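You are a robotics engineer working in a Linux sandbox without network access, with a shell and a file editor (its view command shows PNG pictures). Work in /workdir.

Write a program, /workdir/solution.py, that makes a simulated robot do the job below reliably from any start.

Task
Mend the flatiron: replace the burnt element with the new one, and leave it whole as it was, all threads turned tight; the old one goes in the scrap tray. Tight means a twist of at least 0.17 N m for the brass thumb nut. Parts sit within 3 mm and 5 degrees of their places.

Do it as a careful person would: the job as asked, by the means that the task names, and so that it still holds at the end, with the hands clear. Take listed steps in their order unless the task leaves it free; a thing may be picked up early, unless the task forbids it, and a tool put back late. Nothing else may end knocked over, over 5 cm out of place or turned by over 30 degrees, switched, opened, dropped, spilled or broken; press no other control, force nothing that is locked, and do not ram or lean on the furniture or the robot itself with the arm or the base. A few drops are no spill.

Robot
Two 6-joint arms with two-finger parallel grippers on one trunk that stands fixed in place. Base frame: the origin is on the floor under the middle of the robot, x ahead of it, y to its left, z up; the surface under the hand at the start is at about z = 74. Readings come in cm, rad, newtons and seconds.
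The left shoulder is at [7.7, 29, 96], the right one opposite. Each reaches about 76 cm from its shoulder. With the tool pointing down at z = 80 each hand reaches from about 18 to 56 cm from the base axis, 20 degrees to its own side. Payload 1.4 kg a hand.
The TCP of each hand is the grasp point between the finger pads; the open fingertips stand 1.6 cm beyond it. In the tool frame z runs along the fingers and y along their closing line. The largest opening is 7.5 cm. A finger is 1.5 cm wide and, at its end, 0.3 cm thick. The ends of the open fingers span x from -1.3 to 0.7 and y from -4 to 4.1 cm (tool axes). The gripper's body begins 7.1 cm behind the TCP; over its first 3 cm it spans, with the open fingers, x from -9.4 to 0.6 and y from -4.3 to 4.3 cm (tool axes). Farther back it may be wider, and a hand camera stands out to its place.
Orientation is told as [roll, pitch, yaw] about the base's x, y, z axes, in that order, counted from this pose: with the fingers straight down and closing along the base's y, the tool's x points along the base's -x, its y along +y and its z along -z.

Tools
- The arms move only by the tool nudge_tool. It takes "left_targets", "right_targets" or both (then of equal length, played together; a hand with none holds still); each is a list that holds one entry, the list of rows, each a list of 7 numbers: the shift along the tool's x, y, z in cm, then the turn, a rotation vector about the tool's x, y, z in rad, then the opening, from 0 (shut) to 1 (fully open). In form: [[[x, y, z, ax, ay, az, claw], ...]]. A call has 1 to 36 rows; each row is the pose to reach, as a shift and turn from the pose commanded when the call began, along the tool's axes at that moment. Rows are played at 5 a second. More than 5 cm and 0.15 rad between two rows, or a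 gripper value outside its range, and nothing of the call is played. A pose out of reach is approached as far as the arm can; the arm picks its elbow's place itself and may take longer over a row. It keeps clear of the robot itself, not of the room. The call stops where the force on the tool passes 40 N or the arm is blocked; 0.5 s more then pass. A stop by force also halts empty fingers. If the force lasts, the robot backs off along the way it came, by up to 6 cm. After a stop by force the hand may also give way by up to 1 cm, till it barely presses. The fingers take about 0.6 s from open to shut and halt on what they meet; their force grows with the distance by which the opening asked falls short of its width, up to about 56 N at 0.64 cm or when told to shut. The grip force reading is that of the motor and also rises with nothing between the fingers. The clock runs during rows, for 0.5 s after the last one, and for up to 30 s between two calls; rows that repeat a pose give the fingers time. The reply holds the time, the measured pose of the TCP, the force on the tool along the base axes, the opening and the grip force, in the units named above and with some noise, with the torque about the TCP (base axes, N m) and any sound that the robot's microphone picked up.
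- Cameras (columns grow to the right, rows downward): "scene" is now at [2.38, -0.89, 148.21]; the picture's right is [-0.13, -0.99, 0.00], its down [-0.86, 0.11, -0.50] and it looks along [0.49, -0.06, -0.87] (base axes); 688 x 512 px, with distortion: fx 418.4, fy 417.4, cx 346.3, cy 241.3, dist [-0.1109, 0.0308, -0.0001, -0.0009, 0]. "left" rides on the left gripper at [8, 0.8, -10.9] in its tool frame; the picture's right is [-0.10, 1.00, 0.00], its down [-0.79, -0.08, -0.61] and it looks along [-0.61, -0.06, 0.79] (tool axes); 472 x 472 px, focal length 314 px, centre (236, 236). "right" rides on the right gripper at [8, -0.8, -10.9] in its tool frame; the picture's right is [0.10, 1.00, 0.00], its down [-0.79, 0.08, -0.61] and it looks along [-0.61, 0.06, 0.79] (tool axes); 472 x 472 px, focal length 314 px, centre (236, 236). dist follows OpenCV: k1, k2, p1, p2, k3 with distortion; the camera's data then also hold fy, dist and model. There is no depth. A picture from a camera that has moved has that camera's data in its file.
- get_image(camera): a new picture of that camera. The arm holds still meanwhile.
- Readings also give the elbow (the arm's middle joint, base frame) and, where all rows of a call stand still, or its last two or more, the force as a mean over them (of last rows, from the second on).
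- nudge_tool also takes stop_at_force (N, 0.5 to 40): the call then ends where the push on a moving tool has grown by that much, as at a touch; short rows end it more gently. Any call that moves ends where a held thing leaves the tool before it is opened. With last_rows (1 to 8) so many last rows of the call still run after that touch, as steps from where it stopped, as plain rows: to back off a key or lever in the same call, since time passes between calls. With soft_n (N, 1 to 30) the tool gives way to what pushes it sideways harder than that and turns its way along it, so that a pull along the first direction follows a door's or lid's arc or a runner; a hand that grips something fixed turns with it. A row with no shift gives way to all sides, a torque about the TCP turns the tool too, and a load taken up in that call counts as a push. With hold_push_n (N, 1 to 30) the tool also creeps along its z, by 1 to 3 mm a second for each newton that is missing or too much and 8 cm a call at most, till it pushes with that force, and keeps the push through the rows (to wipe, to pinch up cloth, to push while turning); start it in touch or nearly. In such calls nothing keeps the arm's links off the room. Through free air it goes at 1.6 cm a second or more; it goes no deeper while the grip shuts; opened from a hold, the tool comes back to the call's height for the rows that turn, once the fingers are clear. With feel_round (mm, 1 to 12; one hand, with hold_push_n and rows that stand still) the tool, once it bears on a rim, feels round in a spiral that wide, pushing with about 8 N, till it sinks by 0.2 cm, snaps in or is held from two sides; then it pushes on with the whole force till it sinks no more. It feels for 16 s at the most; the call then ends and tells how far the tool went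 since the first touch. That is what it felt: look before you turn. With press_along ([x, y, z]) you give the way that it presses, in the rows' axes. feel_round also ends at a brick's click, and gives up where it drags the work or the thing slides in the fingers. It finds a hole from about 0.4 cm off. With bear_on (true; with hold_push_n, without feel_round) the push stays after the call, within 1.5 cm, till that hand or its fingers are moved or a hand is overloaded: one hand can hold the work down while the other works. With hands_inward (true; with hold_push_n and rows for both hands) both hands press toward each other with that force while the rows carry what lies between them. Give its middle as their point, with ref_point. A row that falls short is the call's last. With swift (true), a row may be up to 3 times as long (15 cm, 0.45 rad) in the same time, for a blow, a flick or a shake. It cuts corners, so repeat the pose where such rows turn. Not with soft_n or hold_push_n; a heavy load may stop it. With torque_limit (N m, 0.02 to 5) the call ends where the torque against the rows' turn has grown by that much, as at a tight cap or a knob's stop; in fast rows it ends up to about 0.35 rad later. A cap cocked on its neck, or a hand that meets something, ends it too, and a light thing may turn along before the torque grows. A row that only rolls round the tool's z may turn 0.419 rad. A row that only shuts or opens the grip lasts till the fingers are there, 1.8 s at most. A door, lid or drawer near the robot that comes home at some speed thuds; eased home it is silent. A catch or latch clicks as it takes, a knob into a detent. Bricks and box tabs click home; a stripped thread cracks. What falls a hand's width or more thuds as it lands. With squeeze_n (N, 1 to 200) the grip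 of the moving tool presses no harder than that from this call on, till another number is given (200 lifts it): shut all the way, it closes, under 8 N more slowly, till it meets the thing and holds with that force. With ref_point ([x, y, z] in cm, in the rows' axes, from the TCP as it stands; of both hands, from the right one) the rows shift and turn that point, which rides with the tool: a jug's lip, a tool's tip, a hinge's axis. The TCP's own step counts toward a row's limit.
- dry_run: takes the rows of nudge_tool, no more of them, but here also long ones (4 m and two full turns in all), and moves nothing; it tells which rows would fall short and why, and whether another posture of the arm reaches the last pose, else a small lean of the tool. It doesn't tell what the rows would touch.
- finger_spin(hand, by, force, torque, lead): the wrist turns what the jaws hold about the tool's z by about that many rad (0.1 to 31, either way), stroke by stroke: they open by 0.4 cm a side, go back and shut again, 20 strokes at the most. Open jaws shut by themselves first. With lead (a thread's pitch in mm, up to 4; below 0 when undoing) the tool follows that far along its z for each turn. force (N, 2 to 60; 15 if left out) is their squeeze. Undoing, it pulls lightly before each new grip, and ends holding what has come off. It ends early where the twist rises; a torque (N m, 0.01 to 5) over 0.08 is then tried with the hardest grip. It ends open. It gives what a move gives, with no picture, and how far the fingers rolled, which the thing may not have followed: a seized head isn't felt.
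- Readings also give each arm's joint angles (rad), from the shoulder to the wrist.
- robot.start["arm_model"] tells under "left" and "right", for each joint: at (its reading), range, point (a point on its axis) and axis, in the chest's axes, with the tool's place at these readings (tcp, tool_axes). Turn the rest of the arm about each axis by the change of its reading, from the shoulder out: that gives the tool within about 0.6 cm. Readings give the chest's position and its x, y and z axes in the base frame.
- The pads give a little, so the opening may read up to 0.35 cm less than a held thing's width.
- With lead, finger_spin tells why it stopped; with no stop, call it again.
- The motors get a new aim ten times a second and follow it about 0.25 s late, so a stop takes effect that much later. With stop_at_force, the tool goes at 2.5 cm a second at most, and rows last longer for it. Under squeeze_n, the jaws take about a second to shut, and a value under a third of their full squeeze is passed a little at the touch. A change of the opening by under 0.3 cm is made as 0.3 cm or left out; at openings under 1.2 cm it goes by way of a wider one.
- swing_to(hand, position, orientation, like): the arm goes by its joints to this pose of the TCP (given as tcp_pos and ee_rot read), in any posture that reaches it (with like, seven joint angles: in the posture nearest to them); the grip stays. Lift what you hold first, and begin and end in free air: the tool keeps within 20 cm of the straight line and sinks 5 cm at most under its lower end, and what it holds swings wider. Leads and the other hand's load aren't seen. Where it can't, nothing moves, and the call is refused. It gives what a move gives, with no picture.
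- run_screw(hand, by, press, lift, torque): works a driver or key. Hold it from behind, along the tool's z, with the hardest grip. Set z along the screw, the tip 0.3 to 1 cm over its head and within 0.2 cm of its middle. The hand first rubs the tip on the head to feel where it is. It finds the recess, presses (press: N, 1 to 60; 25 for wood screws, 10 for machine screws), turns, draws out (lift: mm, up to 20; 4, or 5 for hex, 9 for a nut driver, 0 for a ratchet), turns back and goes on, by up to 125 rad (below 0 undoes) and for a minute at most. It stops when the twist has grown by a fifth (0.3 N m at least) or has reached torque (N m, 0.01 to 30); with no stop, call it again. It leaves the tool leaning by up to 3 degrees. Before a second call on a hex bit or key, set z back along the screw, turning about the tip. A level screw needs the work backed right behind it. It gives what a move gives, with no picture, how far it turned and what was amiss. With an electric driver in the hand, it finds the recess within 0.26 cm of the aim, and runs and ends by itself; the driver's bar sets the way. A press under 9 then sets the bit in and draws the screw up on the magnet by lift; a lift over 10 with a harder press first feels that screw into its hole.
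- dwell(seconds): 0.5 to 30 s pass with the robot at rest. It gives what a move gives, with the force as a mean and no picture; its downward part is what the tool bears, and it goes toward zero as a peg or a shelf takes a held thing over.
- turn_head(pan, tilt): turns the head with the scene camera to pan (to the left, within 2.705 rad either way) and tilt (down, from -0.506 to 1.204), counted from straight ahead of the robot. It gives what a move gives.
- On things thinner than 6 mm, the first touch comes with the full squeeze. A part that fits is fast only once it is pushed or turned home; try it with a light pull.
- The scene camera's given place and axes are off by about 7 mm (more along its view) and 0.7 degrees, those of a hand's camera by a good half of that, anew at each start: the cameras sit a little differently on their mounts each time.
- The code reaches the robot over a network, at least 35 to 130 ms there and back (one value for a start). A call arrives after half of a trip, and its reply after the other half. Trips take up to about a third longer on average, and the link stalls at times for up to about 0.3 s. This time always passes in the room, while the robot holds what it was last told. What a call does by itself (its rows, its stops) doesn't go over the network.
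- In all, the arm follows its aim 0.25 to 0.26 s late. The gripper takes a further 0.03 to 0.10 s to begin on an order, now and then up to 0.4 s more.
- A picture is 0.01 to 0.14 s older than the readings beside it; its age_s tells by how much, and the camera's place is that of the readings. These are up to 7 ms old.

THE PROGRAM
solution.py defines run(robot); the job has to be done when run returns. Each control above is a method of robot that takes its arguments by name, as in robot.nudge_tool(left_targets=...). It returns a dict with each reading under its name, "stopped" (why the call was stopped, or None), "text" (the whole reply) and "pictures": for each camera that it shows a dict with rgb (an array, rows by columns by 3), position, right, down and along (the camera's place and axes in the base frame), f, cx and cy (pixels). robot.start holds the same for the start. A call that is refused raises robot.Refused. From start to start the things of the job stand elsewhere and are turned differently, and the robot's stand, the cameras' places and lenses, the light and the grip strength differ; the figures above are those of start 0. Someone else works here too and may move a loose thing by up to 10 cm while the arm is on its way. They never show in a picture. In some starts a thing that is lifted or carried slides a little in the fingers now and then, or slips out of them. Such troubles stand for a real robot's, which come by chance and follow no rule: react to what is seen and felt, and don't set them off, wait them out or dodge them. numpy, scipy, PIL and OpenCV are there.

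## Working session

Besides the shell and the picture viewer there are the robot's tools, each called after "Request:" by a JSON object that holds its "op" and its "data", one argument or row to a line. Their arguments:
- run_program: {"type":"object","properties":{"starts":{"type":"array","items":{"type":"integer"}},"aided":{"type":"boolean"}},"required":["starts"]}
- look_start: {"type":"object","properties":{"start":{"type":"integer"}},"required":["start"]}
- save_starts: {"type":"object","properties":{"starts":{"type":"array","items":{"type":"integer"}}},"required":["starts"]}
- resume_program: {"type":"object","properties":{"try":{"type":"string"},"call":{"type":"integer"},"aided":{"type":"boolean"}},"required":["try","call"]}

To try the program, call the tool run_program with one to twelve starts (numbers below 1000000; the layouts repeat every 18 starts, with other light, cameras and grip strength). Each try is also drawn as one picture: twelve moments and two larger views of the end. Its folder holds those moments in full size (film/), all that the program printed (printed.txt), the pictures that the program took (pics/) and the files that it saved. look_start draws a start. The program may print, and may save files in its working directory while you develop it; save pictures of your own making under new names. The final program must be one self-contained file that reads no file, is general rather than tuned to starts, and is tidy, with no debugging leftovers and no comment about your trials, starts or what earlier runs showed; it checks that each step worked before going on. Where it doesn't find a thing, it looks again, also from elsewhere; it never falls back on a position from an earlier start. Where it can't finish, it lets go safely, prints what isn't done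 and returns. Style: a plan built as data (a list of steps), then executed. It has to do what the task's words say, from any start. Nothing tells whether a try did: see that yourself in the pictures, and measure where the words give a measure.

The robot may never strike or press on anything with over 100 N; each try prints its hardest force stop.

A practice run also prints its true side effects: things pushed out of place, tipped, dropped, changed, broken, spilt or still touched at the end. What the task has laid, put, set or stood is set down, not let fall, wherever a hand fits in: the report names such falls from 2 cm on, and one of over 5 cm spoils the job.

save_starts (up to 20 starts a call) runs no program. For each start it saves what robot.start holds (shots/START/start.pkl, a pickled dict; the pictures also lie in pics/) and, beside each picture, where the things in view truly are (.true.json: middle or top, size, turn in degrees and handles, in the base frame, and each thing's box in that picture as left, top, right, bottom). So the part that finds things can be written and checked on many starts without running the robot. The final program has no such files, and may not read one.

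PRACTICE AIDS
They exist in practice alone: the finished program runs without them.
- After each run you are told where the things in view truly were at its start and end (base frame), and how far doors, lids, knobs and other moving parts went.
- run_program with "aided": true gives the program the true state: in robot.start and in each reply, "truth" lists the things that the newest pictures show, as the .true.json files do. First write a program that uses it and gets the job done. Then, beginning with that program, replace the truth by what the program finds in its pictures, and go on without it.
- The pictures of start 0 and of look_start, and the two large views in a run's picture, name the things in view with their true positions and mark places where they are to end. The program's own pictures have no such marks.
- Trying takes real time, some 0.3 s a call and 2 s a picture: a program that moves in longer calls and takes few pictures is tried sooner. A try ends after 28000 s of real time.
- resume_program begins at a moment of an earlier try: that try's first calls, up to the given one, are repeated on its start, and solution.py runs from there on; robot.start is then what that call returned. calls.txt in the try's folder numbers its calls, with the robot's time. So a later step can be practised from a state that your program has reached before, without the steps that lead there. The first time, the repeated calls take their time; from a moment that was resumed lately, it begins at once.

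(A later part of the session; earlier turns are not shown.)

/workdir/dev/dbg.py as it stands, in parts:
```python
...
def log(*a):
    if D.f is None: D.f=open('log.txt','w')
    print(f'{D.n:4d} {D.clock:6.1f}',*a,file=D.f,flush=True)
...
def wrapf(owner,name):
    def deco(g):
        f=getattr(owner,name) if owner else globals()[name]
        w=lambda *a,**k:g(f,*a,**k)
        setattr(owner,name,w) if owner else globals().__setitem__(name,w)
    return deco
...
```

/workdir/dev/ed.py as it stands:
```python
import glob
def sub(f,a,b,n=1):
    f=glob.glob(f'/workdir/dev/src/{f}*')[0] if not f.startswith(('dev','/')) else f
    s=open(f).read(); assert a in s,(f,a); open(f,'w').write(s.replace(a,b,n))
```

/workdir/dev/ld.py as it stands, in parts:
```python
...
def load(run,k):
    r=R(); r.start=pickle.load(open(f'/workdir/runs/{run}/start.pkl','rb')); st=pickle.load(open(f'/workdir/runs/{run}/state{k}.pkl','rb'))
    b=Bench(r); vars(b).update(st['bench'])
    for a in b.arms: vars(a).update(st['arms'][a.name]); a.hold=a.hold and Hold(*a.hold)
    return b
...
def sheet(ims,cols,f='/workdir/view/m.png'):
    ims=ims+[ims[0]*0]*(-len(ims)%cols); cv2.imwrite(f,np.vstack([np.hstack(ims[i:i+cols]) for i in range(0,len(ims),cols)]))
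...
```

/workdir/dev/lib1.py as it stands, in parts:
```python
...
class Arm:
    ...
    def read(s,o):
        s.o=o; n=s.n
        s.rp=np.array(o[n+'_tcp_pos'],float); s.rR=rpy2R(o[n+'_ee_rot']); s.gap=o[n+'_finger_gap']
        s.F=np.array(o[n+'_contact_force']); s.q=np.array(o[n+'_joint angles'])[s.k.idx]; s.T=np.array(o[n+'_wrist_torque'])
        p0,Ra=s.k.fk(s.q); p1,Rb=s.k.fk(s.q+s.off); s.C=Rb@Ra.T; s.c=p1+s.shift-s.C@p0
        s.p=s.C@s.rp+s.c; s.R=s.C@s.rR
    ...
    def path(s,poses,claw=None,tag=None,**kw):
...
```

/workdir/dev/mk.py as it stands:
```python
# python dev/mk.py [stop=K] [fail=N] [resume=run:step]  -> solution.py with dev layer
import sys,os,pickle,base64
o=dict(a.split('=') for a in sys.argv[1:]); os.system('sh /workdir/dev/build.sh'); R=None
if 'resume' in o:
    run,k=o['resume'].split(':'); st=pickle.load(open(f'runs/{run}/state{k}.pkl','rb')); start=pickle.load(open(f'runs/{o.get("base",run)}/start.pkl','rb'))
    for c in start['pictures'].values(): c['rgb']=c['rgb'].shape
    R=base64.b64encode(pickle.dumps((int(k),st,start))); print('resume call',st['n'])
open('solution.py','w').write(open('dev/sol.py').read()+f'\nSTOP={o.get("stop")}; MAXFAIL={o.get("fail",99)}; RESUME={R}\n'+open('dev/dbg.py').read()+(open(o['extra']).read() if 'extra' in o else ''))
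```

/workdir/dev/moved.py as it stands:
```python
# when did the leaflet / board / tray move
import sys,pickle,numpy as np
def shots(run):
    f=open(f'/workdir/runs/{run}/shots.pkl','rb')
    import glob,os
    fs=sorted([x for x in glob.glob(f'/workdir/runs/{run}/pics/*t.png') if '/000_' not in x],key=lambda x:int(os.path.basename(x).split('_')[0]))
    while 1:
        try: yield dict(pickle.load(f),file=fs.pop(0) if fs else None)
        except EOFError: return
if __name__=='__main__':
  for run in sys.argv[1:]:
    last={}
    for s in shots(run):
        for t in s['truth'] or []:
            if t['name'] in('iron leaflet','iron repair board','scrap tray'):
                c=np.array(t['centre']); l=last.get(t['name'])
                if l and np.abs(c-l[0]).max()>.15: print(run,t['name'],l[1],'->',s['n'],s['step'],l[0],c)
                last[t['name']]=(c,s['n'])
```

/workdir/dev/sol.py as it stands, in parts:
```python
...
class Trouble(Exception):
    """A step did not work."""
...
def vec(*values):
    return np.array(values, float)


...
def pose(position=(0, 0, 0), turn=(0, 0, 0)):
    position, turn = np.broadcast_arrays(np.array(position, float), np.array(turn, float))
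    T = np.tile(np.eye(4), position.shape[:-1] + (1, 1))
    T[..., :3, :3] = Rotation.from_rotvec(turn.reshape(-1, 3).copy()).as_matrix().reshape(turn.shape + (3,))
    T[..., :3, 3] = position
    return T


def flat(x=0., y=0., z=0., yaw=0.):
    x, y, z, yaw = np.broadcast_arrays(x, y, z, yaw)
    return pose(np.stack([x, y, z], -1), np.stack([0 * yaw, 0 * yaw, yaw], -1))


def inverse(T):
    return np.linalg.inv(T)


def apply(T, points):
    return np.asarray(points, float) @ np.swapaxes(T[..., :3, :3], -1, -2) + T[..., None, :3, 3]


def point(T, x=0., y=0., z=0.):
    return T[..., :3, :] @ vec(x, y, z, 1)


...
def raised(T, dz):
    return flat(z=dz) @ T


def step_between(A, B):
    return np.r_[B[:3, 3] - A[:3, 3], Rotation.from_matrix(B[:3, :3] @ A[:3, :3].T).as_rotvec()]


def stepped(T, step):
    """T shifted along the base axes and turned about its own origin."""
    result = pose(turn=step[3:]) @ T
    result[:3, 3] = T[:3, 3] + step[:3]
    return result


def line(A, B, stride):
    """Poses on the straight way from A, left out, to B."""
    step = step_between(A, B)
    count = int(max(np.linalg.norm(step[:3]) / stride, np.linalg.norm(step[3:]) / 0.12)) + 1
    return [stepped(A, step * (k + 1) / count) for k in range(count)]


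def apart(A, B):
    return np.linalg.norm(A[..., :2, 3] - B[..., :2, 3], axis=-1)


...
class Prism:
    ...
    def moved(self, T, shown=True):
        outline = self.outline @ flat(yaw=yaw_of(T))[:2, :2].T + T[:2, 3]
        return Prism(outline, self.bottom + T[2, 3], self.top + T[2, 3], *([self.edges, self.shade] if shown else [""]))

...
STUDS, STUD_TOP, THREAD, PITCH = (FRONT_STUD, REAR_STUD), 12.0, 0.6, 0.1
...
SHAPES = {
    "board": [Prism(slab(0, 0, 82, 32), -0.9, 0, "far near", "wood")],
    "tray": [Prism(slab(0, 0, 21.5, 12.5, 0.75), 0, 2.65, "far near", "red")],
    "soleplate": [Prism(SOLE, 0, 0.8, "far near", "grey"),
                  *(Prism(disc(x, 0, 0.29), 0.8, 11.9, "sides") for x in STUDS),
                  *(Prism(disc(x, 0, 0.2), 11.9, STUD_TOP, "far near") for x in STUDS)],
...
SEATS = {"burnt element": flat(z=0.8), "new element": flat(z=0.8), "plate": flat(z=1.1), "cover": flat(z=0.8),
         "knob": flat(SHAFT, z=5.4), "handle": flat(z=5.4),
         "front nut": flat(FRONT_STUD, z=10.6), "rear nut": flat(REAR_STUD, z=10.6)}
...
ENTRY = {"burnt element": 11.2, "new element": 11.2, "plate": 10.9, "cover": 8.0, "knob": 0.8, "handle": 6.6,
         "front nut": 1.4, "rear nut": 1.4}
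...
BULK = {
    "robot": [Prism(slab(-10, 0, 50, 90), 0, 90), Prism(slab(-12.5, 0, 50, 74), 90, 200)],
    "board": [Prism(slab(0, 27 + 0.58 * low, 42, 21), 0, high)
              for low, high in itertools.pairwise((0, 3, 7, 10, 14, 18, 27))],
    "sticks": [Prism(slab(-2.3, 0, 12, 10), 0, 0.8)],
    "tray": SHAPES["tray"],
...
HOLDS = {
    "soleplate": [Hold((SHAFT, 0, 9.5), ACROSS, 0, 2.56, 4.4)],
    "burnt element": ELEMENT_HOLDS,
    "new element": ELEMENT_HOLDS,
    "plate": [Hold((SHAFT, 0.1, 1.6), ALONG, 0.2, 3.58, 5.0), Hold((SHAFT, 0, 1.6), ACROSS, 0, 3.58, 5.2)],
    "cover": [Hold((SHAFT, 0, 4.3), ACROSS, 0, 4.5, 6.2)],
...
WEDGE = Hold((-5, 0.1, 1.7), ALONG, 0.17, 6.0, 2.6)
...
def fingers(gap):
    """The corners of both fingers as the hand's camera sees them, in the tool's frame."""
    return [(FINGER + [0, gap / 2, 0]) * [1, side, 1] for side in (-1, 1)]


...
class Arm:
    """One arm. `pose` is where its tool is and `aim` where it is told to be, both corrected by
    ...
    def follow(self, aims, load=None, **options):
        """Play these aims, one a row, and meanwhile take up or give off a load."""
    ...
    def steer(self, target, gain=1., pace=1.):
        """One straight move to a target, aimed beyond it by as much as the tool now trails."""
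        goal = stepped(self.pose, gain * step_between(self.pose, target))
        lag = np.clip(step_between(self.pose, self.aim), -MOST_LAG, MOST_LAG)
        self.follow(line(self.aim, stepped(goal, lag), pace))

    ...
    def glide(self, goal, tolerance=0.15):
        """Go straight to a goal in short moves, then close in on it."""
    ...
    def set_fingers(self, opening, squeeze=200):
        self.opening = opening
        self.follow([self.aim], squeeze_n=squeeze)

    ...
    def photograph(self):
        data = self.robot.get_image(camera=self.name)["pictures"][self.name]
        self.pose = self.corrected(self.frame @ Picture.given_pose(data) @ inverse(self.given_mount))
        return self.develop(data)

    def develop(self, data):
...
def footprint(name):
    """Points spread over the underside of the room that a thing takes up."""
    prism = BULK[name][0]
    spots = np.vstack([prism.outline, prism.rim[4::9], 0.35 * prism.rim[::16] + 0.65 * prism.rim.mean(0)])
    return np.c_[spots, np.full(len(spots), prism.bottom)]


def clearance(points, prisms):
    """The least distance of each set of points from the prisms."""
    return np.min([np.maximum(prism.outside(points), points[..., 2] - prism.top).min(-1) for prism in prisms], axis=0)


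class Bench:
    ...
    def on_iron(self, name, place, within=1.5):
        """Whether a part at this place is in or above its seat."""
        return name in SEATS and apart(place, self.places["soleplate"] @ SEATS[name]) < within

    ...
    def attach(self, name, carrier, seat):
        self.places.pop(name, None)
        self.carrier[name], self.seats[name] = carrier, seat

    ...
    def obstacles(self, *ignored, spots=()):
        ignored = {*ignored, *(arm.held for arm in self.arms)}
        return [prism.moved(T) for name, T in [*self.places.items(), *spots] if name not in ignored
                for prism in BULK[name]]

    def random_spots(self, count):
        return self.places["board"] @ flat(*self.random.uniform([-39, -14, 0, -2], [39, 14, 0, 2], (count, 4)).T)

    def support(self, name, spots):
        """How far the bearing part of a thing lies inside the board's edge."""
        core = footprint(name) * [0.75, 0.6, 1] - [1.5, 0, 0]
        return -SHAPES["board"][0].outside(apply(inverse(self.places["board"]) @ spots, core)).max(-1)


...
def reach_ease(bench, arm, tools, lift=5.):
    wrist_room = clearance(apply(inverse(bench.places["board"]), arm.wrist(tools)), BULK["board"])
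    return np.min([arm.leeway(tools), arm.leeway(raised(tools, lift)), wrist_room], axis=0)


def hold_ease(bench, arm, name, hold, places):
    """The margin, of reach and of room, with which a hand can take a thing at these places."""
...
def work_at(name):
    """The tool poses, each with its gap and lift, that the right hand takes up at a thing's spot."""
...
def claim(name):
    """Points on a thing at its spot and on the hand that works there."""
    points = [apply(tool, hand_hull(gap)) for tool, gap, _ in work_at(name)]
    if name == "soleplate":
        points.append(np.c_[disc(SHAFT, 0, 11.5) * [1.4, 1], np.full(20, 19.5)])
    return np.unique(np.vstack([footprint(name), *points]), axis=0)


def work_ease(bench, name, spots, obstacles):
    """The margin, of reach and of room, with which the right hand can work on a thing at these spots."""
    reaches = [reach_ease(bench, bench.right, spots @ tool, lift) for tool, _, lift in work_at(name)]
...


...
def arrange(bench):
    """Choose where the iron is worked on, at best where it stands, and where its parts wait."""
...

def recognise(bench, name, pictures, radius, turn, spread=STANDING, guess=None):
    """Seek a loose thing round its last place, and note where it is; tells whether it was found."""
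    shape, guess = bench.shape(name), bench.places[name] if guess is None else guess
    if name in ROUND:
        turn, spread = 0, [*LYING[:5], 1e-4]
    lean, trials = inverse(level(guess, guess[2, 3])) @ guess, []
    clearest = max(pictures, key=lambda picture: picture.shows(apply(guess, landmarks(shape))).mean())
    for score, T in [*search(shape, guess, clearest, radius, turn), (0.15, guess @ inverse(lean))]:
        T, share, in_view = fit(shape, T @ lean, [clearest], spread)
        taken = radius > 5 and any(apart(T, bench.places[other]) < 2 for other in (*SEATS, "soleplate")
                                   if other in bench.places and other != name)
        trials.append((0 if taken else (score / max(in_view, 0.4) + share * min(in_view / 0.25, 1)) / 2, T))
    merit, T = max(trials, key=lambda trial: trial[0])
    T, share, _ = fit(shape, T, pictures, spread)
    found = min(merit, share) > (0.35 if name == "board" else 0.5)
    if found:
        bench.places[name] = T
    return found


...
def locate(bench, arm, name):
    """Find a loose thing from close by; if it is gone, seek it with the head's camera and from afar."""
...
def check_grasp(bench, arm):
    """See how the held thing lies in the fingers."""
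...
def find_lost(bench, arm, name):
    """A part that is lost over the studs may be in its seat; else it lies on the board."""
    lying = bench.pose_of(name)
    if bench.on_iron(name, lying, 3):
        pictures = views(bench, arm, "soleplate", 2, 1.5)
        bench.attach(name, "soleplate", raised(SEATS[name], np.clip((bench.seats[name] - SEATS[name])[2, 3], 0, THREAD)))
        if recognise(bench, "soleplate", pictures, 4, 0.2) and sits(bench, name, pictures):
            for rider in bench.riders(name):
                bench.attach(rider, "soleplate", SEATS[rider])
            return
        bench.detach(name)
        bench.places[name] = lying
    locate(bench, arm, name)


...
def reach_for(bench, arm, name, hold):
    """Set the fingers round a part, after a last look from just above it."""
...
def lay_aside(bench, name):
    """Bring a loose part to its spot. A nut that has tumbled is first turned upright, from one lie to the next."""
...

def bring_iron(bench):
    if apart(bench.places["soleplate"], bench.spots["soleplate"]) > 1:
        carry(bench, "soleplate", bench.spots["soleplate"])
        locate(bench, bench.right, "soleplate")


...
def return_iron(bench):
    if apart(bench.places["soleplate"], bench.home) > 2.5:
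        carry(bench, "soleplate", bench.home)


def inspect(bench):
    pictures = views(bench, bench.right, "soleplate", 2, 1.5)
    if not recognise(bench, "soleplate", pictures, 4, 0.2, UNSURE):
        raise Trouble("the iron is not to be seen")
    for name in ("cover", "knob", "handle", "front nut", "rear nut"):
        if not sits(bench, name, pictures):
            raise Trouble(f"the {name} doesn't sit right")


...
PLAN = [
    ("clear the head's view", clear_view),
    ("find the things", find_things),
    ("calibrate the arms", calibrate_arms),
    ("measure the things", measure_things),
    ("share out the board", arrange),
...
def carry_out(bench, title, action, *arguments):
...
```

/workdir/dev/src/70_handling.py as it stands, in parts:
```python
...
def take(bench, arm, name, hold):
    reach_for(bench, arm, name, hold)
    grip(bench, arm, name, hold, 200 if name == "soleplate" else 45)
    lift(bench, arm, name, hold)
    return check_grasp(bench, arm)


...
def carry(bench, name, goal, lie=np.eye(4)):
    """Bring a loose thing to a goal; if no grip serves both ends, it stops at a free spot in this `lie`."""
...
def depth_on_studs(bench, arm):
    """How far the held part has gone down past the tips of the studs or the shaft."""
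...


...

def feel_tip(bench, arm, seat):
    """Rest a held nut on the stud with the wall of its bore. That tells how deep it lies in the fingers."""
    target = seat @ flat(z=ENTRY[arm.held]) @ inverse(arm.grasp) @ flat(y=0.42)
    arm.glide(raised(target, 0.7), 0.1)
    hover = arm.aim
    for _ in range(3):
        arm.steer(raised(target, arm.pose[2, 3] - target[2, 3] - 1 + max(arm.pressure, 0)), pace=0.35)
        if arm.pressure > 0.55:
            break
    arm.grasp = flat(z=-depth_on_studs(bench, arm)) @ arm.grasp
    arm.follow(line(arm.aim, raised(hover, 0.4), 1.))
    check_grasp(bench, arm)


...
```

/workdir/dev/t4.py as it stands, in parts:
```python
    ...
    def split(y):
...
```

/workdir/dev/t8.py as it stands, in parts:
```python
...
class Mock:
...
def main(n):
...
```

```bash
cd /workdir; cat > /tmp/e.py <<'E'
import sys,re; sys.path.insert(0,'/workdir/dev')
from ed import sub
s=open('dev/src/70_handling.py').read()
a=s.index('def feel_tip'); b=s.index('    check_grasp(bench, arm)\n    landing = ')
s=s[:a]+'''def touch_tips(arm, seat, height):
    """Bring the held part down on the tips from a height above them; gives the aim for the way back."""
    target = seat @ flat(z=ENTRY[arm.held]) @ inverse(arm.grasp)
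    arm.glide(raised(target, height), 0.09)
    hover = raised(arm.aim, 0.4)
    arm.steer(raised(target, -0.9), pace=0.35)
    return hover


def feel_tip(bench, arm, seat):
    """Rest a held nut on the stud beside its bore. That tells how deep the nut lies in the fingers."""
    hover = touch_tips(arm, pose(0.48 * arm.pose[:3, 1]) @ seat, 0.7)
    arm.grasp = flat(z=-depth_on_studs(bench, arm)) @ arm.grasp
    arm.follow(line(arm.aim, hover, 1.))
    check_grasp(bench, arm)


def dab(bench, arm, seat):
    """Try to start the held part over a seat; tells where it came down and whether it went on."""
    hover = touch_tips(arm, seat, 0.4)
'''+s[b:]
open('dev/src/70_handling.py','w').write(s)
sub('70','''    arm.follow(line(arm.aim, raised(hover, 0.4), 1.))''','''    arm.follow(line(arm.aim, hover, 1.))''')
sub('60','''        taken = radius > 5 and any(apart(T, bench.places[other]) < 2 for other in (*SEATS, "soleplate")
                                   if other in bench.places and other != name)
        trials.append((0 if taken else (score / max(in_view, 0.4) + share * min(in_view / 0.25, 1)) / 2, T))''','''        merit = (score / max(in_view, 0.4) + share * min(in_view / 0.25, 1)) / 2
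        trials.append((0 if radius > 5 and look_alike(bench, name, T) else merit, T))''')
sub('60','''def recognise(bench, name, pictures''','''def look_alike(bench, name, place):
    """Whether what is seen at a place is another part, or a drawing in the leaflet."""
    others = [bench.places[other] for other in (*SEATS, "soleplate") if other in bench.places and other != name]
    drawn = name in SEATS and point(inverse(bench.places["board"]) @ place)[1] > 17
    return drawn or any(apart(place, other) < 2 for other in others)


def recognise(bench, name, pictures''')
sub('80','''def bring_iron(bench):
    if apart(bench.places["soleplate"], bench.spots["soleplate"]) > 1:
        carry(bench, "soleplate", bench.spots["soleplate"])
        locate(bench, bench.right, "soleplate")
''','''def iron_off(bench, place):
    """How far the iron's heel or tip is from a place."""
    ends = flat([-8, 8])
    return apart(bench.places["soleplate"] @ ends, place @ ends).max()


def bring_iron(bench):
    if iron_off(bench, bench.spots["soleplate"]) > 1:
        carry(bench, "soleplate", bench.spots["soleplate"])
        locate(bench, bench.right, "soleplate")
''')
sub('80','''    if apart(bench.places["soleplate"], bench.home) > 2.5:''','''    if iron_off(bench, bench.home) > 2.5:''')
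sub('80','''        raise Trouble("the iron is not to be seen")''','''        bench.lost = bench.right, "soleplate"
        raise Trouble("the iron isn't where it was")''')
sub('60','''        bench.attach(name, "soleplate", raised(SEATS[name], np.clip((bench.seats[name] - SEATS[name])[2, 3], 0, THREAD)))''','''        unscrewed = np.clip((bench.seats[name] - SEATS[name])[2, 3], 0, THREAD)
        bench.attach(name, "soleplate", raised(SEATS[name], unscrewed))''')
E
python /tmp/e.py; cat >> dev/dbg.py <<'E'
@wrapf(None,'feel_tip')
def _(f,*a): log('FEEL'); f(*a); log('FELT')
E
cat dev/t8.py | head -70; cat dev/build.sh
```

```text
# kinematic mock: planner and logic only
import sys,json,pickle,time; sys.path.insert(0,'dev')
import sol; from sol import *
np.set_printoptions(precision=1,suppress=True,linewidth=200)
def truth(s):
    t={}
    for c in('left','right','scene'):
        for th in json.load(open(f'shots/{s}/pics/000_{c}.true.json'))['things']: t[th['name']]=th
    t.setdefault('scrap tray',dict(centre=[70.3,2.2],yaw=-138))
    return {k:flat(*t[n]['centre'][:2],z,np.radians(t[n]['yaw'])) for k,n,z in[('board','iron repair board',74.9),('soleplate','soleplate',74.9),('tray','scrap tray',74.9),('new element','new element',75.7),('sticks','new element',74.9)]}
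class Mock:
    class Refused(Exception): pass
    def __init__(s,n): s.start=pickle.load(open(f'shots/{n}/start.pkl','rb')); s.t=0; s.calls=0; s.o=dict(s.start); s.T={a:downward(*s.start[a+'_tcp_pos'],*s.start[a+'_ee_rot'][::-1]) for a in('left','right')}
    def swing_to(s,**k): return s.o
    def nudge_tool(s,**k):
        a='left' if 'left_targets' in k else 'right'; rows=np.array(k[a+'_targets'][0]); P=pose(np.vstack([[0,0,0],rows[:,:3]]),np.vstack([[0,0,0],rows[:,3:6]]))
        d=np.array([step_between(A,B) for A,B in zip(P,P[1:])]); m=3 if k.get('swift') else 1
        if np.linalg.norm(d[:,:3],axis=1).max()>5*m or np.linalg.norm(d[:,3:],axis=1).max()>.15*m: raise RuntimeError(f'long row {np.linalg.norm(d[:,:3],axis=1)} {np.linalg.norm(d[:,3:],axis=1)*100}')
        s.T[a]=s.T[a]@P[-1]; s.t+=.6+.2*len(rows); s.calls+=1
        s.o[a+'_tcp_pos']=s.T[a][:3,3]; s.o[a+'_ee_rot']=Rotation.from_matrix(s.T[a][:3,:3]@np.diag([-1,1,-1])).as_euler('xyz'); s.o[a+'_finger_gap']=max(rows[-1,6]*7.5,2.4); s.o[a+'_wrist_torque']=[0,0,.8]
        return s.o
Arm.sag=lambda a,m:0*m
lo=sol.lay_out; LM=[]
def lay(b,c,x): o=lo(b,c,x); LM.append(o[0]); lay.n=[len(v) for v in c.values()]; return o
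sol.lay_out=lay
def main(n):
    LM.clear()
    r=Mock(n); b=Bench(r); b.places.update(truth(n)); b.home=b.places['soleplate']; out=[]
    Arm.photograph=lambda a:a.develop(a.robot.start['pictures'][a.name])
    sol.recognise_nut=sol.recognise=lambda *a,**k:True; sol.sits=lambda *a:True; sol.check_grasp=lambda b,a:a.photograph(); sol.fit=lambda s,g,*a:(g,1,1)
    def grip(a,name,h,sq=0):
        a.set_fingers(0)
        if h not in HOLDS[name][:1] or name=='soleplate' or a.name=='left': out.append(f'{name[:4]}:{a.name[0]}{h.yaw:.1f}/{h.pitch}')
    sol.grip=grip; sol.element_clings=lambda *a:True; sol.lower=lambda a,p,x,s:a.glide(p@inverse(a.grasp))
    for title,f,*args in PLAN:
        t=time.time()
        try:
            if f in(find_things,measure_things): continue
            if f is calibrate_arms:
                for a in b.arms: g=a.given_mount; tour(b,a); a.given_mount=g
                locate(b,b.right,'soleplate'); locate(b,b.right,'new element'); continue
            f(b,*args)
            if f is arrange: out.append(f'arr {time.time()-t:.0f}s {len(LM)} {max(LM):.1f} {lay.n[:4]} iron {b.spots["soleplate"][:2,3]} {np.degrees(yaw_of(b.spots["soleplate"])):.0f}'); pickle.dump((b.places,b.spots),open(f'/tmp/lay{n}.pkl','wb'))
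        except Trouble as e: out.append(f'!! {title}: {e}'); break
    print(n,round(r.t),r.calls,' '.join(out),flush=True)
if __name__=='__main__':
    for n in sys.argv[1:]: main(int(n))
#!/bin/sh
cd /workdir; cat dev/src/[0-9]*.py > dev/sol.py
```

```bash
cd /workdir; grep -c touch_tips dev/src/70_handling.py; grep -c "log('FEEL')" dev/dbg.py; sed -i 's/def grip(a,name,h,sq=0):/def grip(b,a,name,h,sq=0):/; s/sol.grip=grip; /sol.grip=grip; sol.feel_tip=lambda b,a,s:touch_tips(a,s,.7); /' dev/t8.py; sed -i 's/def grip(a,/def grip(b,a,/' dev/t26.py; sh dev/mock.sh
```

```text
3
1
0 911 633 arr 7s 3 2.1 [296, 767, 921, 164] iron [ 27.2 -29.7] -129 sole:r3.1/-0.12 burn:l0.0/0.1 sole:r3.1/-0.12
1 899 632 arr 4s 1 2.5 [300, 868, 905, 122] iron [ 29.8 -34.1] -107 sole:r0.0/0.0 burn:l1.6/-0.48 sole:r3.1/0.0
2 922 635 arr 4s 1 2.1 [297, 770, 926, 161] iron [ 26.7 -39.1] -129 sole:r3.1/-0.12 burn:l1.6/-0.72 sole:r3.1/-0.12
3 914 633 arr 4s 1 2.2 [263, 880, 1051, 147] iron [ 34.  -21.7] -110 sole:r3.1/-0.12 burn:l0.0/0.1 sole:r3.1/-0.12
4 916 633 arr 4s 1 2.2 [300, 833, 1046, 206] iron [ 28.5 -39.3] -115 sole:r0.0/0.12 burn:l0.0/0.1 sole:r0.0/0.12
5 938 650 arr 23s 16 1.7 [177, 914, 1090, 111] iron [ 37.2 -26.6] -122 sole:r3.1/0.0 burn:r1.6/0.0 burn:l1.6/-0.36 sole:r3.1/0.0
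6 930 649 arr 4s 1 2.3 [300, 929, 971, 144] iron [ 33.  -21.3] -109 sole:r3.1/0.0 burn:r1.6/0.0 burn:l0.0/0.1 sole:r3.1/0.0
7 436 288 arr 23s 16 1.6 [148, 930, 1078, 158] iron [ 36.9 -22. ] -115 sole:r3.1/-0.24 !! put on the new element: there is no room for the new element
8 914 636 arr 8s 4 2.2 [255, 789, 1001, 230] iron [ 29.7 -13.1] -91 sole:l0.0/-0.36 burn:l3.1/-0.01999999999999999 sole:l0.0/-0.36
9 900 635 arr 4s 1 2.1 [293, 784, 862, 155] iron [ 26.5 -18.1] -113 sole:r3.1/0.0 burn:l0.0/0.45999999999999996 sole:r3.1/0.0
10 935 649 arr 4s 1 2.2 [300, 696, 786, 154] iron [ 27.2 -22.1] -125 sole:r3.1/0.0 burn:r0.0/0.45999999999999996 burn:l0.0/0.33999999999999997 sole:r3.1/0.0
11 927 653 arr 4s 1 2.5 [300, 773, 823, 111] iron [ 27.2 -29. ] -119 sole:r3.1/0.0 burn:r1.6/0.12 burn:l0.0/-0.01999999999999999 sole:r3.1/0.0
12 892 633 arr 6s 2 2.5 [287, 838, 1047, 135] iron [ 29.5 -23.3] -102 sole:r3.1/-0.12 burn:l0.0/-0.01999999999999999 sole:r3.1/-0.12
13 933 650 arr 4s 1 2.4 [287, 824, 934, 130] iron [ 26.7 -26.2] -102 sole:r3.1/0.0 burn:r1.6/0.12 burn:l0.0/-0.01999999999999999 sole:r3.1/0.0
14 938 655 arr 21s 16 1.3 [158, 577, 772, 91] iron [ 25.6 -22.3] -106 sole:r3.1/-0.24 burn:l1.6/-0.24 burn:r0.0/-0.74 sole:r3.1/-0.24
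15 913 633 arr 4s 1 2.2 [286, 848, 1052, 204] iron [ 30.  -29.4] -121 sole:r3.1/-0.36 burn:l0.0/-0.01999999999999999 sole:r3.1/-0.48
16 907 630 arr 4s 1 2.5 [288, 875, 908, 153] iron [ 30.8 -31.8] -115 sole:r3.1/0.0 burn:r-1.6/-0.48 sole:r3.1/0.0
17 966 675 arr 22s 16 0.9 [48, 886, 1131, 112] iron [ 39.7 -26.1] -118 sole:r3.1/-0.12 new :r1.6/-0.36 burn:r1.6/-0.12 burn:l1.6/-0.48 sole:r3.1/-0.24
```

```bash
cd /workdir; cat > /tmp/d.py <<'E'
import sys; sys.path.insert(0,'dev')
from t8 import *
f=sol.spot_for
def g(b,n):
    if n=='new element':
        print('place',b.places[n][:2,3],'spot',b.spots[n][:2,3],hold_ease(b,b.right,n,HOLDS[n][0],b.places[n]),work_ease(b,n,b.spots[n],b.obstacles(n)))
        print({k:round(float(clearance(apply(b.spots[n],claim(n)),[p.moved(T) for p in BULK[k]])),2) for k,T in b.places.items()}, reach_ease(b,b.right,b.places[n]@HOLDS[n][0].tool))
        print({k:(step_between(T,b.places[k])) for k,T in b.spots.items()})
    return f(b,n)
sol.spot_for=g
main(7)
E
OMP_NUM_THREADS=1 python /tmp/d.py
```

```text
place [ 58.3 -47.9] spot [ 39.9 -34.8] -0.4158017542911552 1.8704358426068097
{'robot': 16.74, 'board': 6.61, 'soleplate': 1.87, 'tray': 20.66, 'new element': 4.21, 'sticks': 5.29, 'front nut': 2.7, 'rear nut': 8.84, 'handle': 2.87, 'knob': 2.57, 'cover': 19.0, 'plate': 1.98} -0.4158017542911552
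{'soleplate': array([-0., -0.,  0., -0.,  0., -0.]), 'plate': array([ 0. ,  0. ,  0.3,  0. , -0. , -0. ]), 'cover': array([ 0.,  0., -0.,  0.,  0.,  0.]), 'new element': array([ 18.4, -13.1,   0.8,   0. ,   0. ,   1. ]), 'handle': array([ 0.,  0., -0.,  0., -0., -0.]), 'knob': array([ 0.,  0., -0.,  0., -0.,  0.]), 'front nut': array([ 0., -0., -0.,  0., -0., -0.]), 'rear nut': array([ 0., -0., -0.,  0., -0., -0.])}
7 436 288 arr 22s 16 1.6 [148, 930, 1078, 158] iron [ 36.9 -22. ] -115 sole:r3.1/-0.24 !! put on the new element: there is no room for the new element
```

```bash
cd /workdir; python - <<'E'
import sys; sys.path.insert(0,'/workdir/dev')
from ed import sub
sub('50','''    spots = bench.random_spots(2000)
    room = np.minimum(bench.support(name, spots), clearance(apply(spots, footprint(name)), bench.obstacles(name)))
    if room.max() < 2:
        raise Trouble(f"there is no room for the {name}")
    return spots[room >= 2][:300]''','''    spots = bench.random_spots(6000)
    room = np.minimum(bench.support(name, spots), clearance(apply(spots, footprint(name)), bench.obstacles(name)))
    if room.max() < 0.7:
        raise Trouble(f"there is no room for the {name}")
    return spots[room >= np.clip(room.max() - 0.7, 0.7, 2)][:300]''')
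E
sh dev/build.sh; cat dev/t26.py; nproc; free -g | head -2; ls runs/*/state4.pkl | sed 's/runs.//; s/.state4.pkl//' | awk -F_start '{print $2%18": "$0}' | sort -n | tr '\n' ' '
```

```text
# mock from a real state: scrap, and righting nuts
import os; os.chdir('/workdir')
from ld import *
import t8,time
def mock(run,k):
    b=load(run,k); r=t8.Mock(0); r.start=b.robot.start; b.robot=r
    for a in b.arms:
        a.robot=r; T=inverse(a.frame)@a.command; r.T[a.name]=T
        r.o[a.name+'_tcp_pos']=T[:3,3]; r.o[a.name+'_ee_rot']=Rotation.from_matrix(T[:3,:3]@np.diag([-1,1,-1])).as_euler('xyz')
    return b
Arm.photograph=lambda a:a.develop(a.robot.start['pictures'][a.name])
sol.recognise_nut=sol.recognise=lambda *a,**k:True; sol.check_grasp=lambda b,a:a.photograph()
out=[]
def grip(b,a,name,h,sq=0):
    a.set_fingers(0); out.append(f'{a.name[0]}{h.yaw:.1f}/{h.pitch:.2f}/z{h.spot[2]} e{hold_ease(b,a,name,h,b.places[name]):.1f}')
def low(a,p,x,s): a.glide(p@inverse(a.grasp)); out.append(f'>e{hold_ease(b,a,a.held,a.hold,p):.1f};')
sol.grip=grip; sol.lower=low
for run in sys.argv[2:]:
  for job in sys.argv[1]:
    out.clear(); t=time.time()
    try:
        if job=='s': b=mock(run,21); scrap(b); return_iron(b)
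        else:
            b=mock(run,19); n='front nut'; b.places[n]=level(b.places['soleplate']@flat(np.random.uniform(-6,4),7.2*np.sign(point(inverse(b.places['soleplate'])@b.places[n])[1])),FLOOR)@flat(yaw=np.random.uniform(0,6.3))@NUT_LIES[int(job)]; lay_aside(b,n)
    except Trouble as e: out.append(f'!! {e}')
    print(run,job,f'{time.time()-t:.0f}s',' '.join(out),flush=True)
2
               total        used        free      shared  buff/cache   available
Mem:               3           0           3           0           0           3
0: 017_start0 0: 019_start0 0: 021_start54 1: 018_start1 1: 019_start1 1: 021_start55 2: 019_start2 2: 021_start56 3: 019_start3 3: 021_start57 4: 018_start4 4: 019_start4 5: 018_start5 5: 020_start41 6: 018_start6 6: 020_start42 7: 019_start7 7: 021_start61 8: 017_start8 8: 018_start8 8: 019_start8 8: 020_start44 8: 021_start62 9: 018_start9 9: 019_start9 10: 018_start10 10: 020_start46 11: 020_start47 12: 020_start48 13: 020_start49 13: 021_start67 14: 019_start14 14: 020_start50 14: 021_start68 15: 020_start51 15: 021_start69 16: 020_start52 17: 019_start17 17: 021_start71 
```

```bash
cd /workdir; cat > dev/t31.py <<'E'
# stochastic mock from real states: python t31.py seed0 nseeds moveprob RUN...
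import os; os.chdir('/workdir')
from ld import *
import t8,time,io,contextlib
def mock(run,k):
    b=load(run,k); r=t8.Mock(0); r.start=b.robot.start; b.robot=r
    for a in b.arms:
        a.robot=r; T=inverse(a.frame)@a.command; r.T[a.name]=T
        r.o[a.name+'_tcp_pos']=T[:3,3]; r.o[a.name+'_ee_rot']=Rotation.from_matrix(T[:3,:3]@np.diag([-1,1,-1])).as_euler('xyz')
    return b
Arm.photograph=lambda a:a.develop(a.robot.start['pictures'][a.name])
sol.recognise_nut=sol.recognise=lambda *a,**k:True; sol.check_grasp=lambda b,a:a.photograph()
sol.sits=lambda *a:True; sol.fit=lambda s,g,*a:(g,1,1); sol.element_clings=lambda *a:True; sol.lower=lambda a,p,x,s:a.glide(p@inverse(a.grasp)); sol.feel_tip=lambda b,a,s:touch_tips(a,s,.7)
out=[]; rng=None; pend={}
def grip(b,a,name,h,sq=0):
    a.set_fingers(0); b.robot.o[a.name+'_finger_gap']=h.width; W[a.name]=h.width
    if name in b.places and not b.on_iron(name,b.places[name]):
        e=hold_ease(b,a,name,h,b.places[name])
        if e<.3: out.append(f'{name[:5]}:e{e:.1f}')
W={'left':2.4,'right':2.4}
n0=t8.Mock.nudge_tool
def nudge(s,**k):
    o=n0(s,**k); a='left' if 'left_targets' in k else 'right'; c=k[a+'_targets'][0][-1][6]; o[a+'_finger_gap']=c*7.5 if c else W[a]; return o
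t8.Mock.nudge_tool=nudge
sol.grip=grip
g0,l0=sol.glance,sol.locate
def glance(b,a,name):
    if sys._getframe(1).f_code.co_name=='reach_for' and name not in pend and name!='soleplate' and rng.random()<float(sys.argv[3]):
        for _ in range(30):
            d,t=rng.uniform(3,10),rng.uniform(0,6.3); T=stepped(b.places[name],vec(d*np.cos(t),d*np.sin(t),0,0,0,rng.uniform(-.4,.4)))
            if b.support(name,T)>1 and clearance(apply(T,footprint(name)),b.obstacles(name,'sticks' if name=='new element' else ''))>1.5:
                pend[name]=T; out.append('M:'+name[:5]); return False
    return g0(b,a,name)
def locate(b,a,name):
    if pend.get(name) is not None: b.places[name]=pend[name]; pend[name]=None
    l0(b,a,name)
sol.glance,sol.locate=glance,locate
for run in sys.argv[4:]:
  for seed in range(int(sys.argv[1]),int(sys.argv[1])+int(sys.argv[2])):
    out.clear(); pend.clear(); t8.LM.clear(); t=time.time(); b=mock(run,4); b.random=np.random.default_rng(seed); rng=np.random.default_rng([seed,int(run[9:])]); ok=True
    for step in PLAN[4:]:
        with contextlib.redirect_stdout(io.StringIO()) as f: ok=carry_out(b,*step)
        c=collections.Counter(l for l in f.getvalue().split('\n') if l and 'been moved' not in l); out+=[f'[{k[9:]} x{v}]' for k,v in c.items()]
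        if not ok: break
    print(run,seed,'ok' if ok else 'FAIL',f'{max(t8.LM):.1f}',' '.join(out),flush=True)
E
cd dev; export OMP_NUM_THREADS=1; A="021_start54 021_start55 021_start56 021_start57 019_start4 020_start41 020_start42 021_start61 021_start62"; B="019_start9 020_start46 020_start47 020_start48 021_start67 021_start68 021_start69 020_start52 021_start71"; echo "A=\"$A\"; B=\"$B\"" > ab.sh; python t31.py 1 3 0.15 $A > /tmp/a1 2>&1 & python t31.py 1 3 0.15 $B > /tmp/a2 2>&1; wait; cat /tmp/a1 /tmp/a2
```

```text
021_start54 1 ok 2.0 M:knob M:burnt
021_start54 2 ok 2.5 M:new e M:front M:burnt
021_start54 3 ok 2.5 M:plate M:handl
021_start55 1 ok 2.5 M:handl
021_start55 2 ok 2.5 M:handl
021_start55 3 ok 2.1 M:knob M:handl
021_start56 1 ok 2.3 M:handl M:burnt
021_start56 2 ok 2.2 M:front M:rear 
021_start56 3 ok 2.1 M:knob M:rear 
021_start57 1 ok 2.4 M:new e new e:e0.0 M:handl
021_start57 2 ok 2.0 M:knob
021_start57 3 ok 2.3 M:burnt
019_start4 1 ok 2.4 M:front
019_start4 2 ok 2.4 
019_start4 3 ok 2.2 
020_start41 1 ok 0.8 
020_start41 2 ok 0.8 
020_start41 3 ok 0.8 new e:e-0.2 M:knob M:handl
020_start42 1 ok 2.0 M:plate
020_start42 2 ok 2.1 M:knob M:handl
020_start42 3 ok 2.1 M:cover M:knob M:rear 
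021_start61 1 ok 1.4 M:new e
021_start61 2 ok 1.4 M:new e
021_start61 3 ok 1.3 
021_start62 1 ok 2.2 M:front
021_start62 2 ok 2.0 M:knob
021_start62 3 ok 2.4 M:front
019_start9 1 ok 2.3 M:knob knob:e0.2
019_start9 2 ok 2.5 M:rear  M:burnt
019_start9 3 ok 2.3 M:handl
020_start46 1 ok 2.3 
020_start46 2 ok 2.5 M:cover M:rear 
020_start46 3 ok 2.5 M:burnt
020_start47 1 ok 2.5 M:new e M:handl
020_start47 2 ok 2.5 
020_start47 3 ok 2.1 M:burnt
020_start48 1 ok 2.5 M:plate M:rear 
020_start48 2 ok 2.2 
020_start48 3 ok 2.3 
021_start67 1 ok 2.3 
021_start67 2 ok 2.5 M:knob
021_start67 3 ok 2.5 
021_start68 1 FAIL 1.3 M:plate [free the plate: the right hand has no free way. x7]
021_start68 2 ok 1.5 
021_start68 3 ok 1.3 
021_start69 1 ok 2.5 M:knob
021_start69 2 ok 2.3 M:burnt
021_start69 3 ok 2.3 M:handl
020_start52 1 ok 2.3 M:handl
020_start52 2 ok 2.3 M:new e
020_start52 3 ok 2.5 
021_start71 1 ok 0.6 M:plate [put on the plate: there is no room for the plate. x1]
021_start71 2 ok 0.5 plate:e0.0 M:burnt
021_start71 3 ok 0.5 M:plate M:cover M:knob M:burnt
```

```bash
cd /workdir; python - <<'E'
import sys; sys.path.insert(0,'/workdir/dev')
from ed import sub
sub('80','''    reach_for(bench, arm, "plate", WEDGE)''','''    if hold_ease(bench, arm, "plate", WEDGE, bench.places["plate"]) < -0.1:
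        lay_aside(bench, "plate")
    reach_for(bench, arm, "plate", WEDGE)''')
E
sh dev/build.sh; cd dev; cat > t32.py <<'E'
from ld import *
import time
lo=sol.lay_out; LM=[]
def lay(b,c,x): o=lo(b,c,x); LM.append(o[0]); lay.n=[len(v) for v in c.values()]; return o
sol.lay_out=lay
ims=[]
for run in sys.argv[2:]:
  for p in eval(sys.argv[1]):
    HOLDS['plate'][0]=HOLDS['plate'][0]._replace(pitch=p); claim.cache_clear(); LM.clear()
    b=load(run,4); t=time.time(); arrange(b); S=b.spots
    print(run,p,f'{time.time()-t:.0f}s',np.sort(LM)[-4:],lay.n[:4],{n[:5]:(round(float(min(reach_ease(b,b.right,S[n]@tool,l) for tool,_,l in work_at(n))),1),round(float(b.support(n,S[n])),1),round(float(clearance(apply(S[n],claim(n)),b.obstacles('soleplate',n,spots=S.items()))),1)) for n in list(S)[:4]})
  im=np.full((700,900,3),255,np.uint8); px=lambda p:np.c_[500-7*p[:,1]-100,650-7*p[:,0]].astype(np.int32)
  for col,items in (((0,0,0),b.places),((0,0,255),S)):
    for n,T in items.items():
        for pr in [BULK[n][0]]+(SHAPES['board'] if n=='board' else []): cv2.polylines(im,[px(pr.moved(T).outline)],True,col)
        cv2.putText(im,n[:5],tuple(px(point(T)[None])[0]-[15,0]),0,.4,col)
  ims.append(im)
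sheet(ims,2)
E
OMP_NUM_THREADS=1 python t32.py "(.17,.2)" 020_start41 021_start71
```

```text
020_start41 0.17 25s [0.95 1.04 1.04 1.04] [78, 875, 1077, 116] {'solep': (1.0, 1.1, 1.9), 'plate': (4.2, 1.3, 1.3), 'cover': (1.9, 2.2, 2.1), 'new e': (5.2, 4.1, 1.3)}
020_start41 0.2 25s [0.75 0.76 0.77 0.77] [38, 885, 1077, 116] {'solep': (0.8, 0.8, 1.9), 'plate': (2.7, 3.0, 3.1), 'cover': (1.9, 7.1, 2.9), 'new e': (3.0, 2.0, 2.0)}
021_start71 0.17 24s [0.64 0.77 0.79 0.79] [44, 867, 1162, 118] {'solep': (0.8, 0.9, 1.3), 'plate': (1.9, 2.8, 1.3), 'cover': (5.7, 1.7, 1.7), 'new e': (1.4, 11.0, 1.5)}
021_start71 0.2 24s [0.53 0.55 0.55 0.55] [8, 868, 1162, 118] {'solep': (0.6, 0.6, 1.4), 'plate': (2.5, 2.3, 2.3), 'cover': (1.3, 7.6, 2.1), 'new e': (2.5, 1.5, 1.5)}
```

View /workdir/view/m.png

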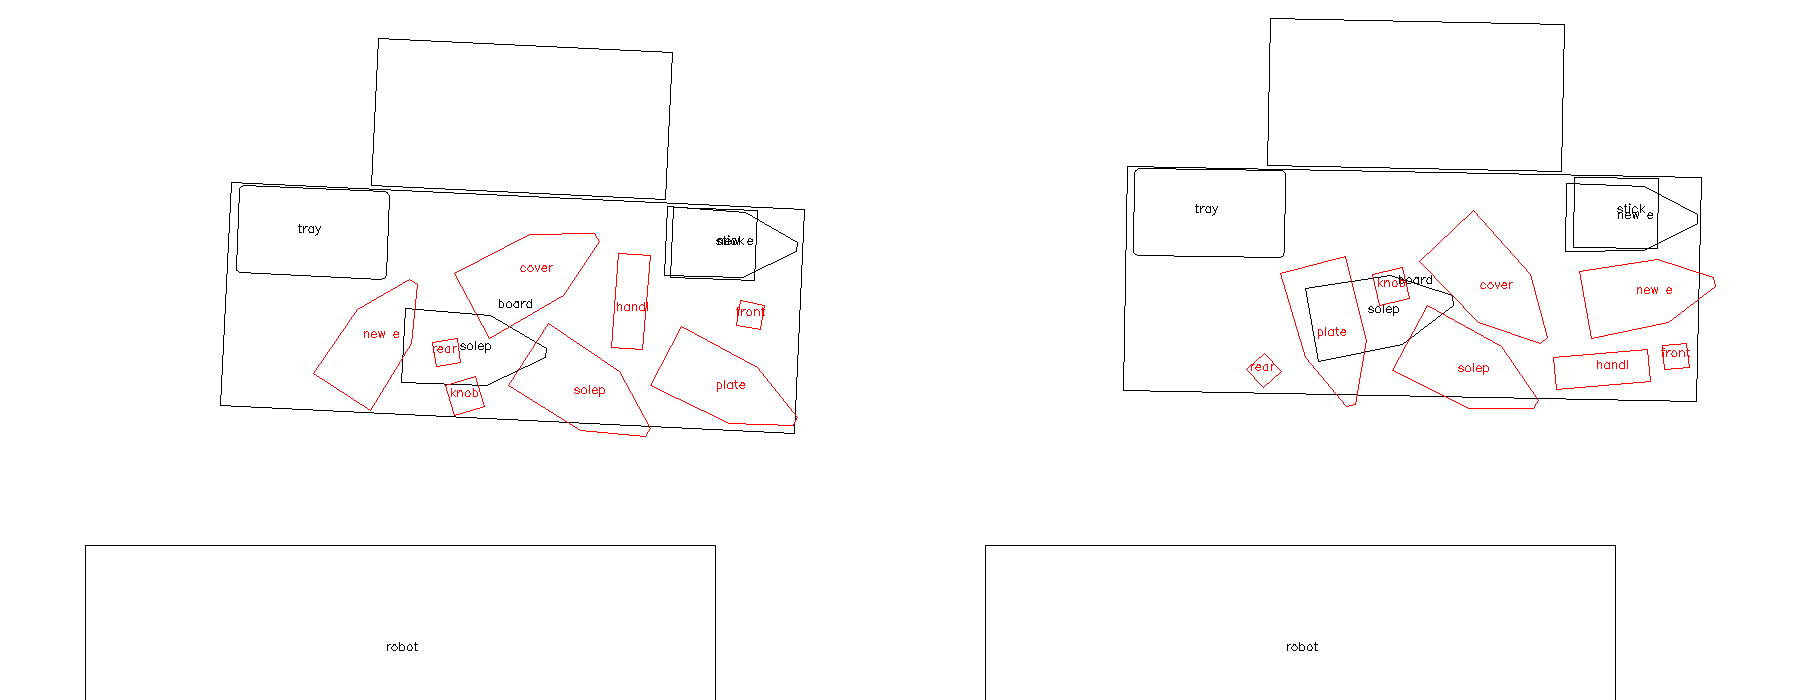

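```bash
cd /workdir; python - <<'E'
import sys; sys.path.insert(0,'/workdir/dev')
from ed import sub
sub('50','''    spots = spots[work_ease(bench, name, spots, obstacles) > 0]
    if not len(spots):
        raise Trouble(f"there is no room for the {name}")
    return spots''','''    ease = work_ease(bench, name, spots, obstacles)
    if not np.any(ease > 0):
        raise Trouble(f"there is no room for the {name}")
    return spots[ease > min(ease.max() - 0.8, 0)]''')
sub('50','''obstacles) > 1, 0.5''','''obstacles) > 1, 0.''')
E
sh dev/build.sh; cd dev; export OMP_NUM_THREADS=1; python t31.py 1 3 0.15 021_start68 021_start61 > /tmp/a1 2>&1 & python t31.py 1 3 0.15 021_start71 020_start41 > /tmp/a2 2>&1; wait; cat /tmp/a1 /tmp/a2; cd ..; python dev/mk.py; rm -rf dev/src_022; cp -r dev/src dev/src_022
```

```text
021_start68 1 ok 1.3 M:plate M:handl M:front M:burnt
021_start68 2 ok 1.5 
021_start68 3 ok 1.3 
021_start61 1 ok 1.4 M:new e
021_start61 2 ok 1.4 M:new e
021_start61 3 ok 1.3 
021_start71 1 ok 0.6 M:plate [put on the plate: there is no room for the plate. x1]
021_start71 2 ok 0.5 M:burnt
021_start71 3 ok 0.5 M:plate M:cover M:knob M:burnt
020_start41 1 ok 0.8 
020_start41 2 ok 0.8 
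020_start41 3 ok 0.8 M:knob M:handl M:burnt
```

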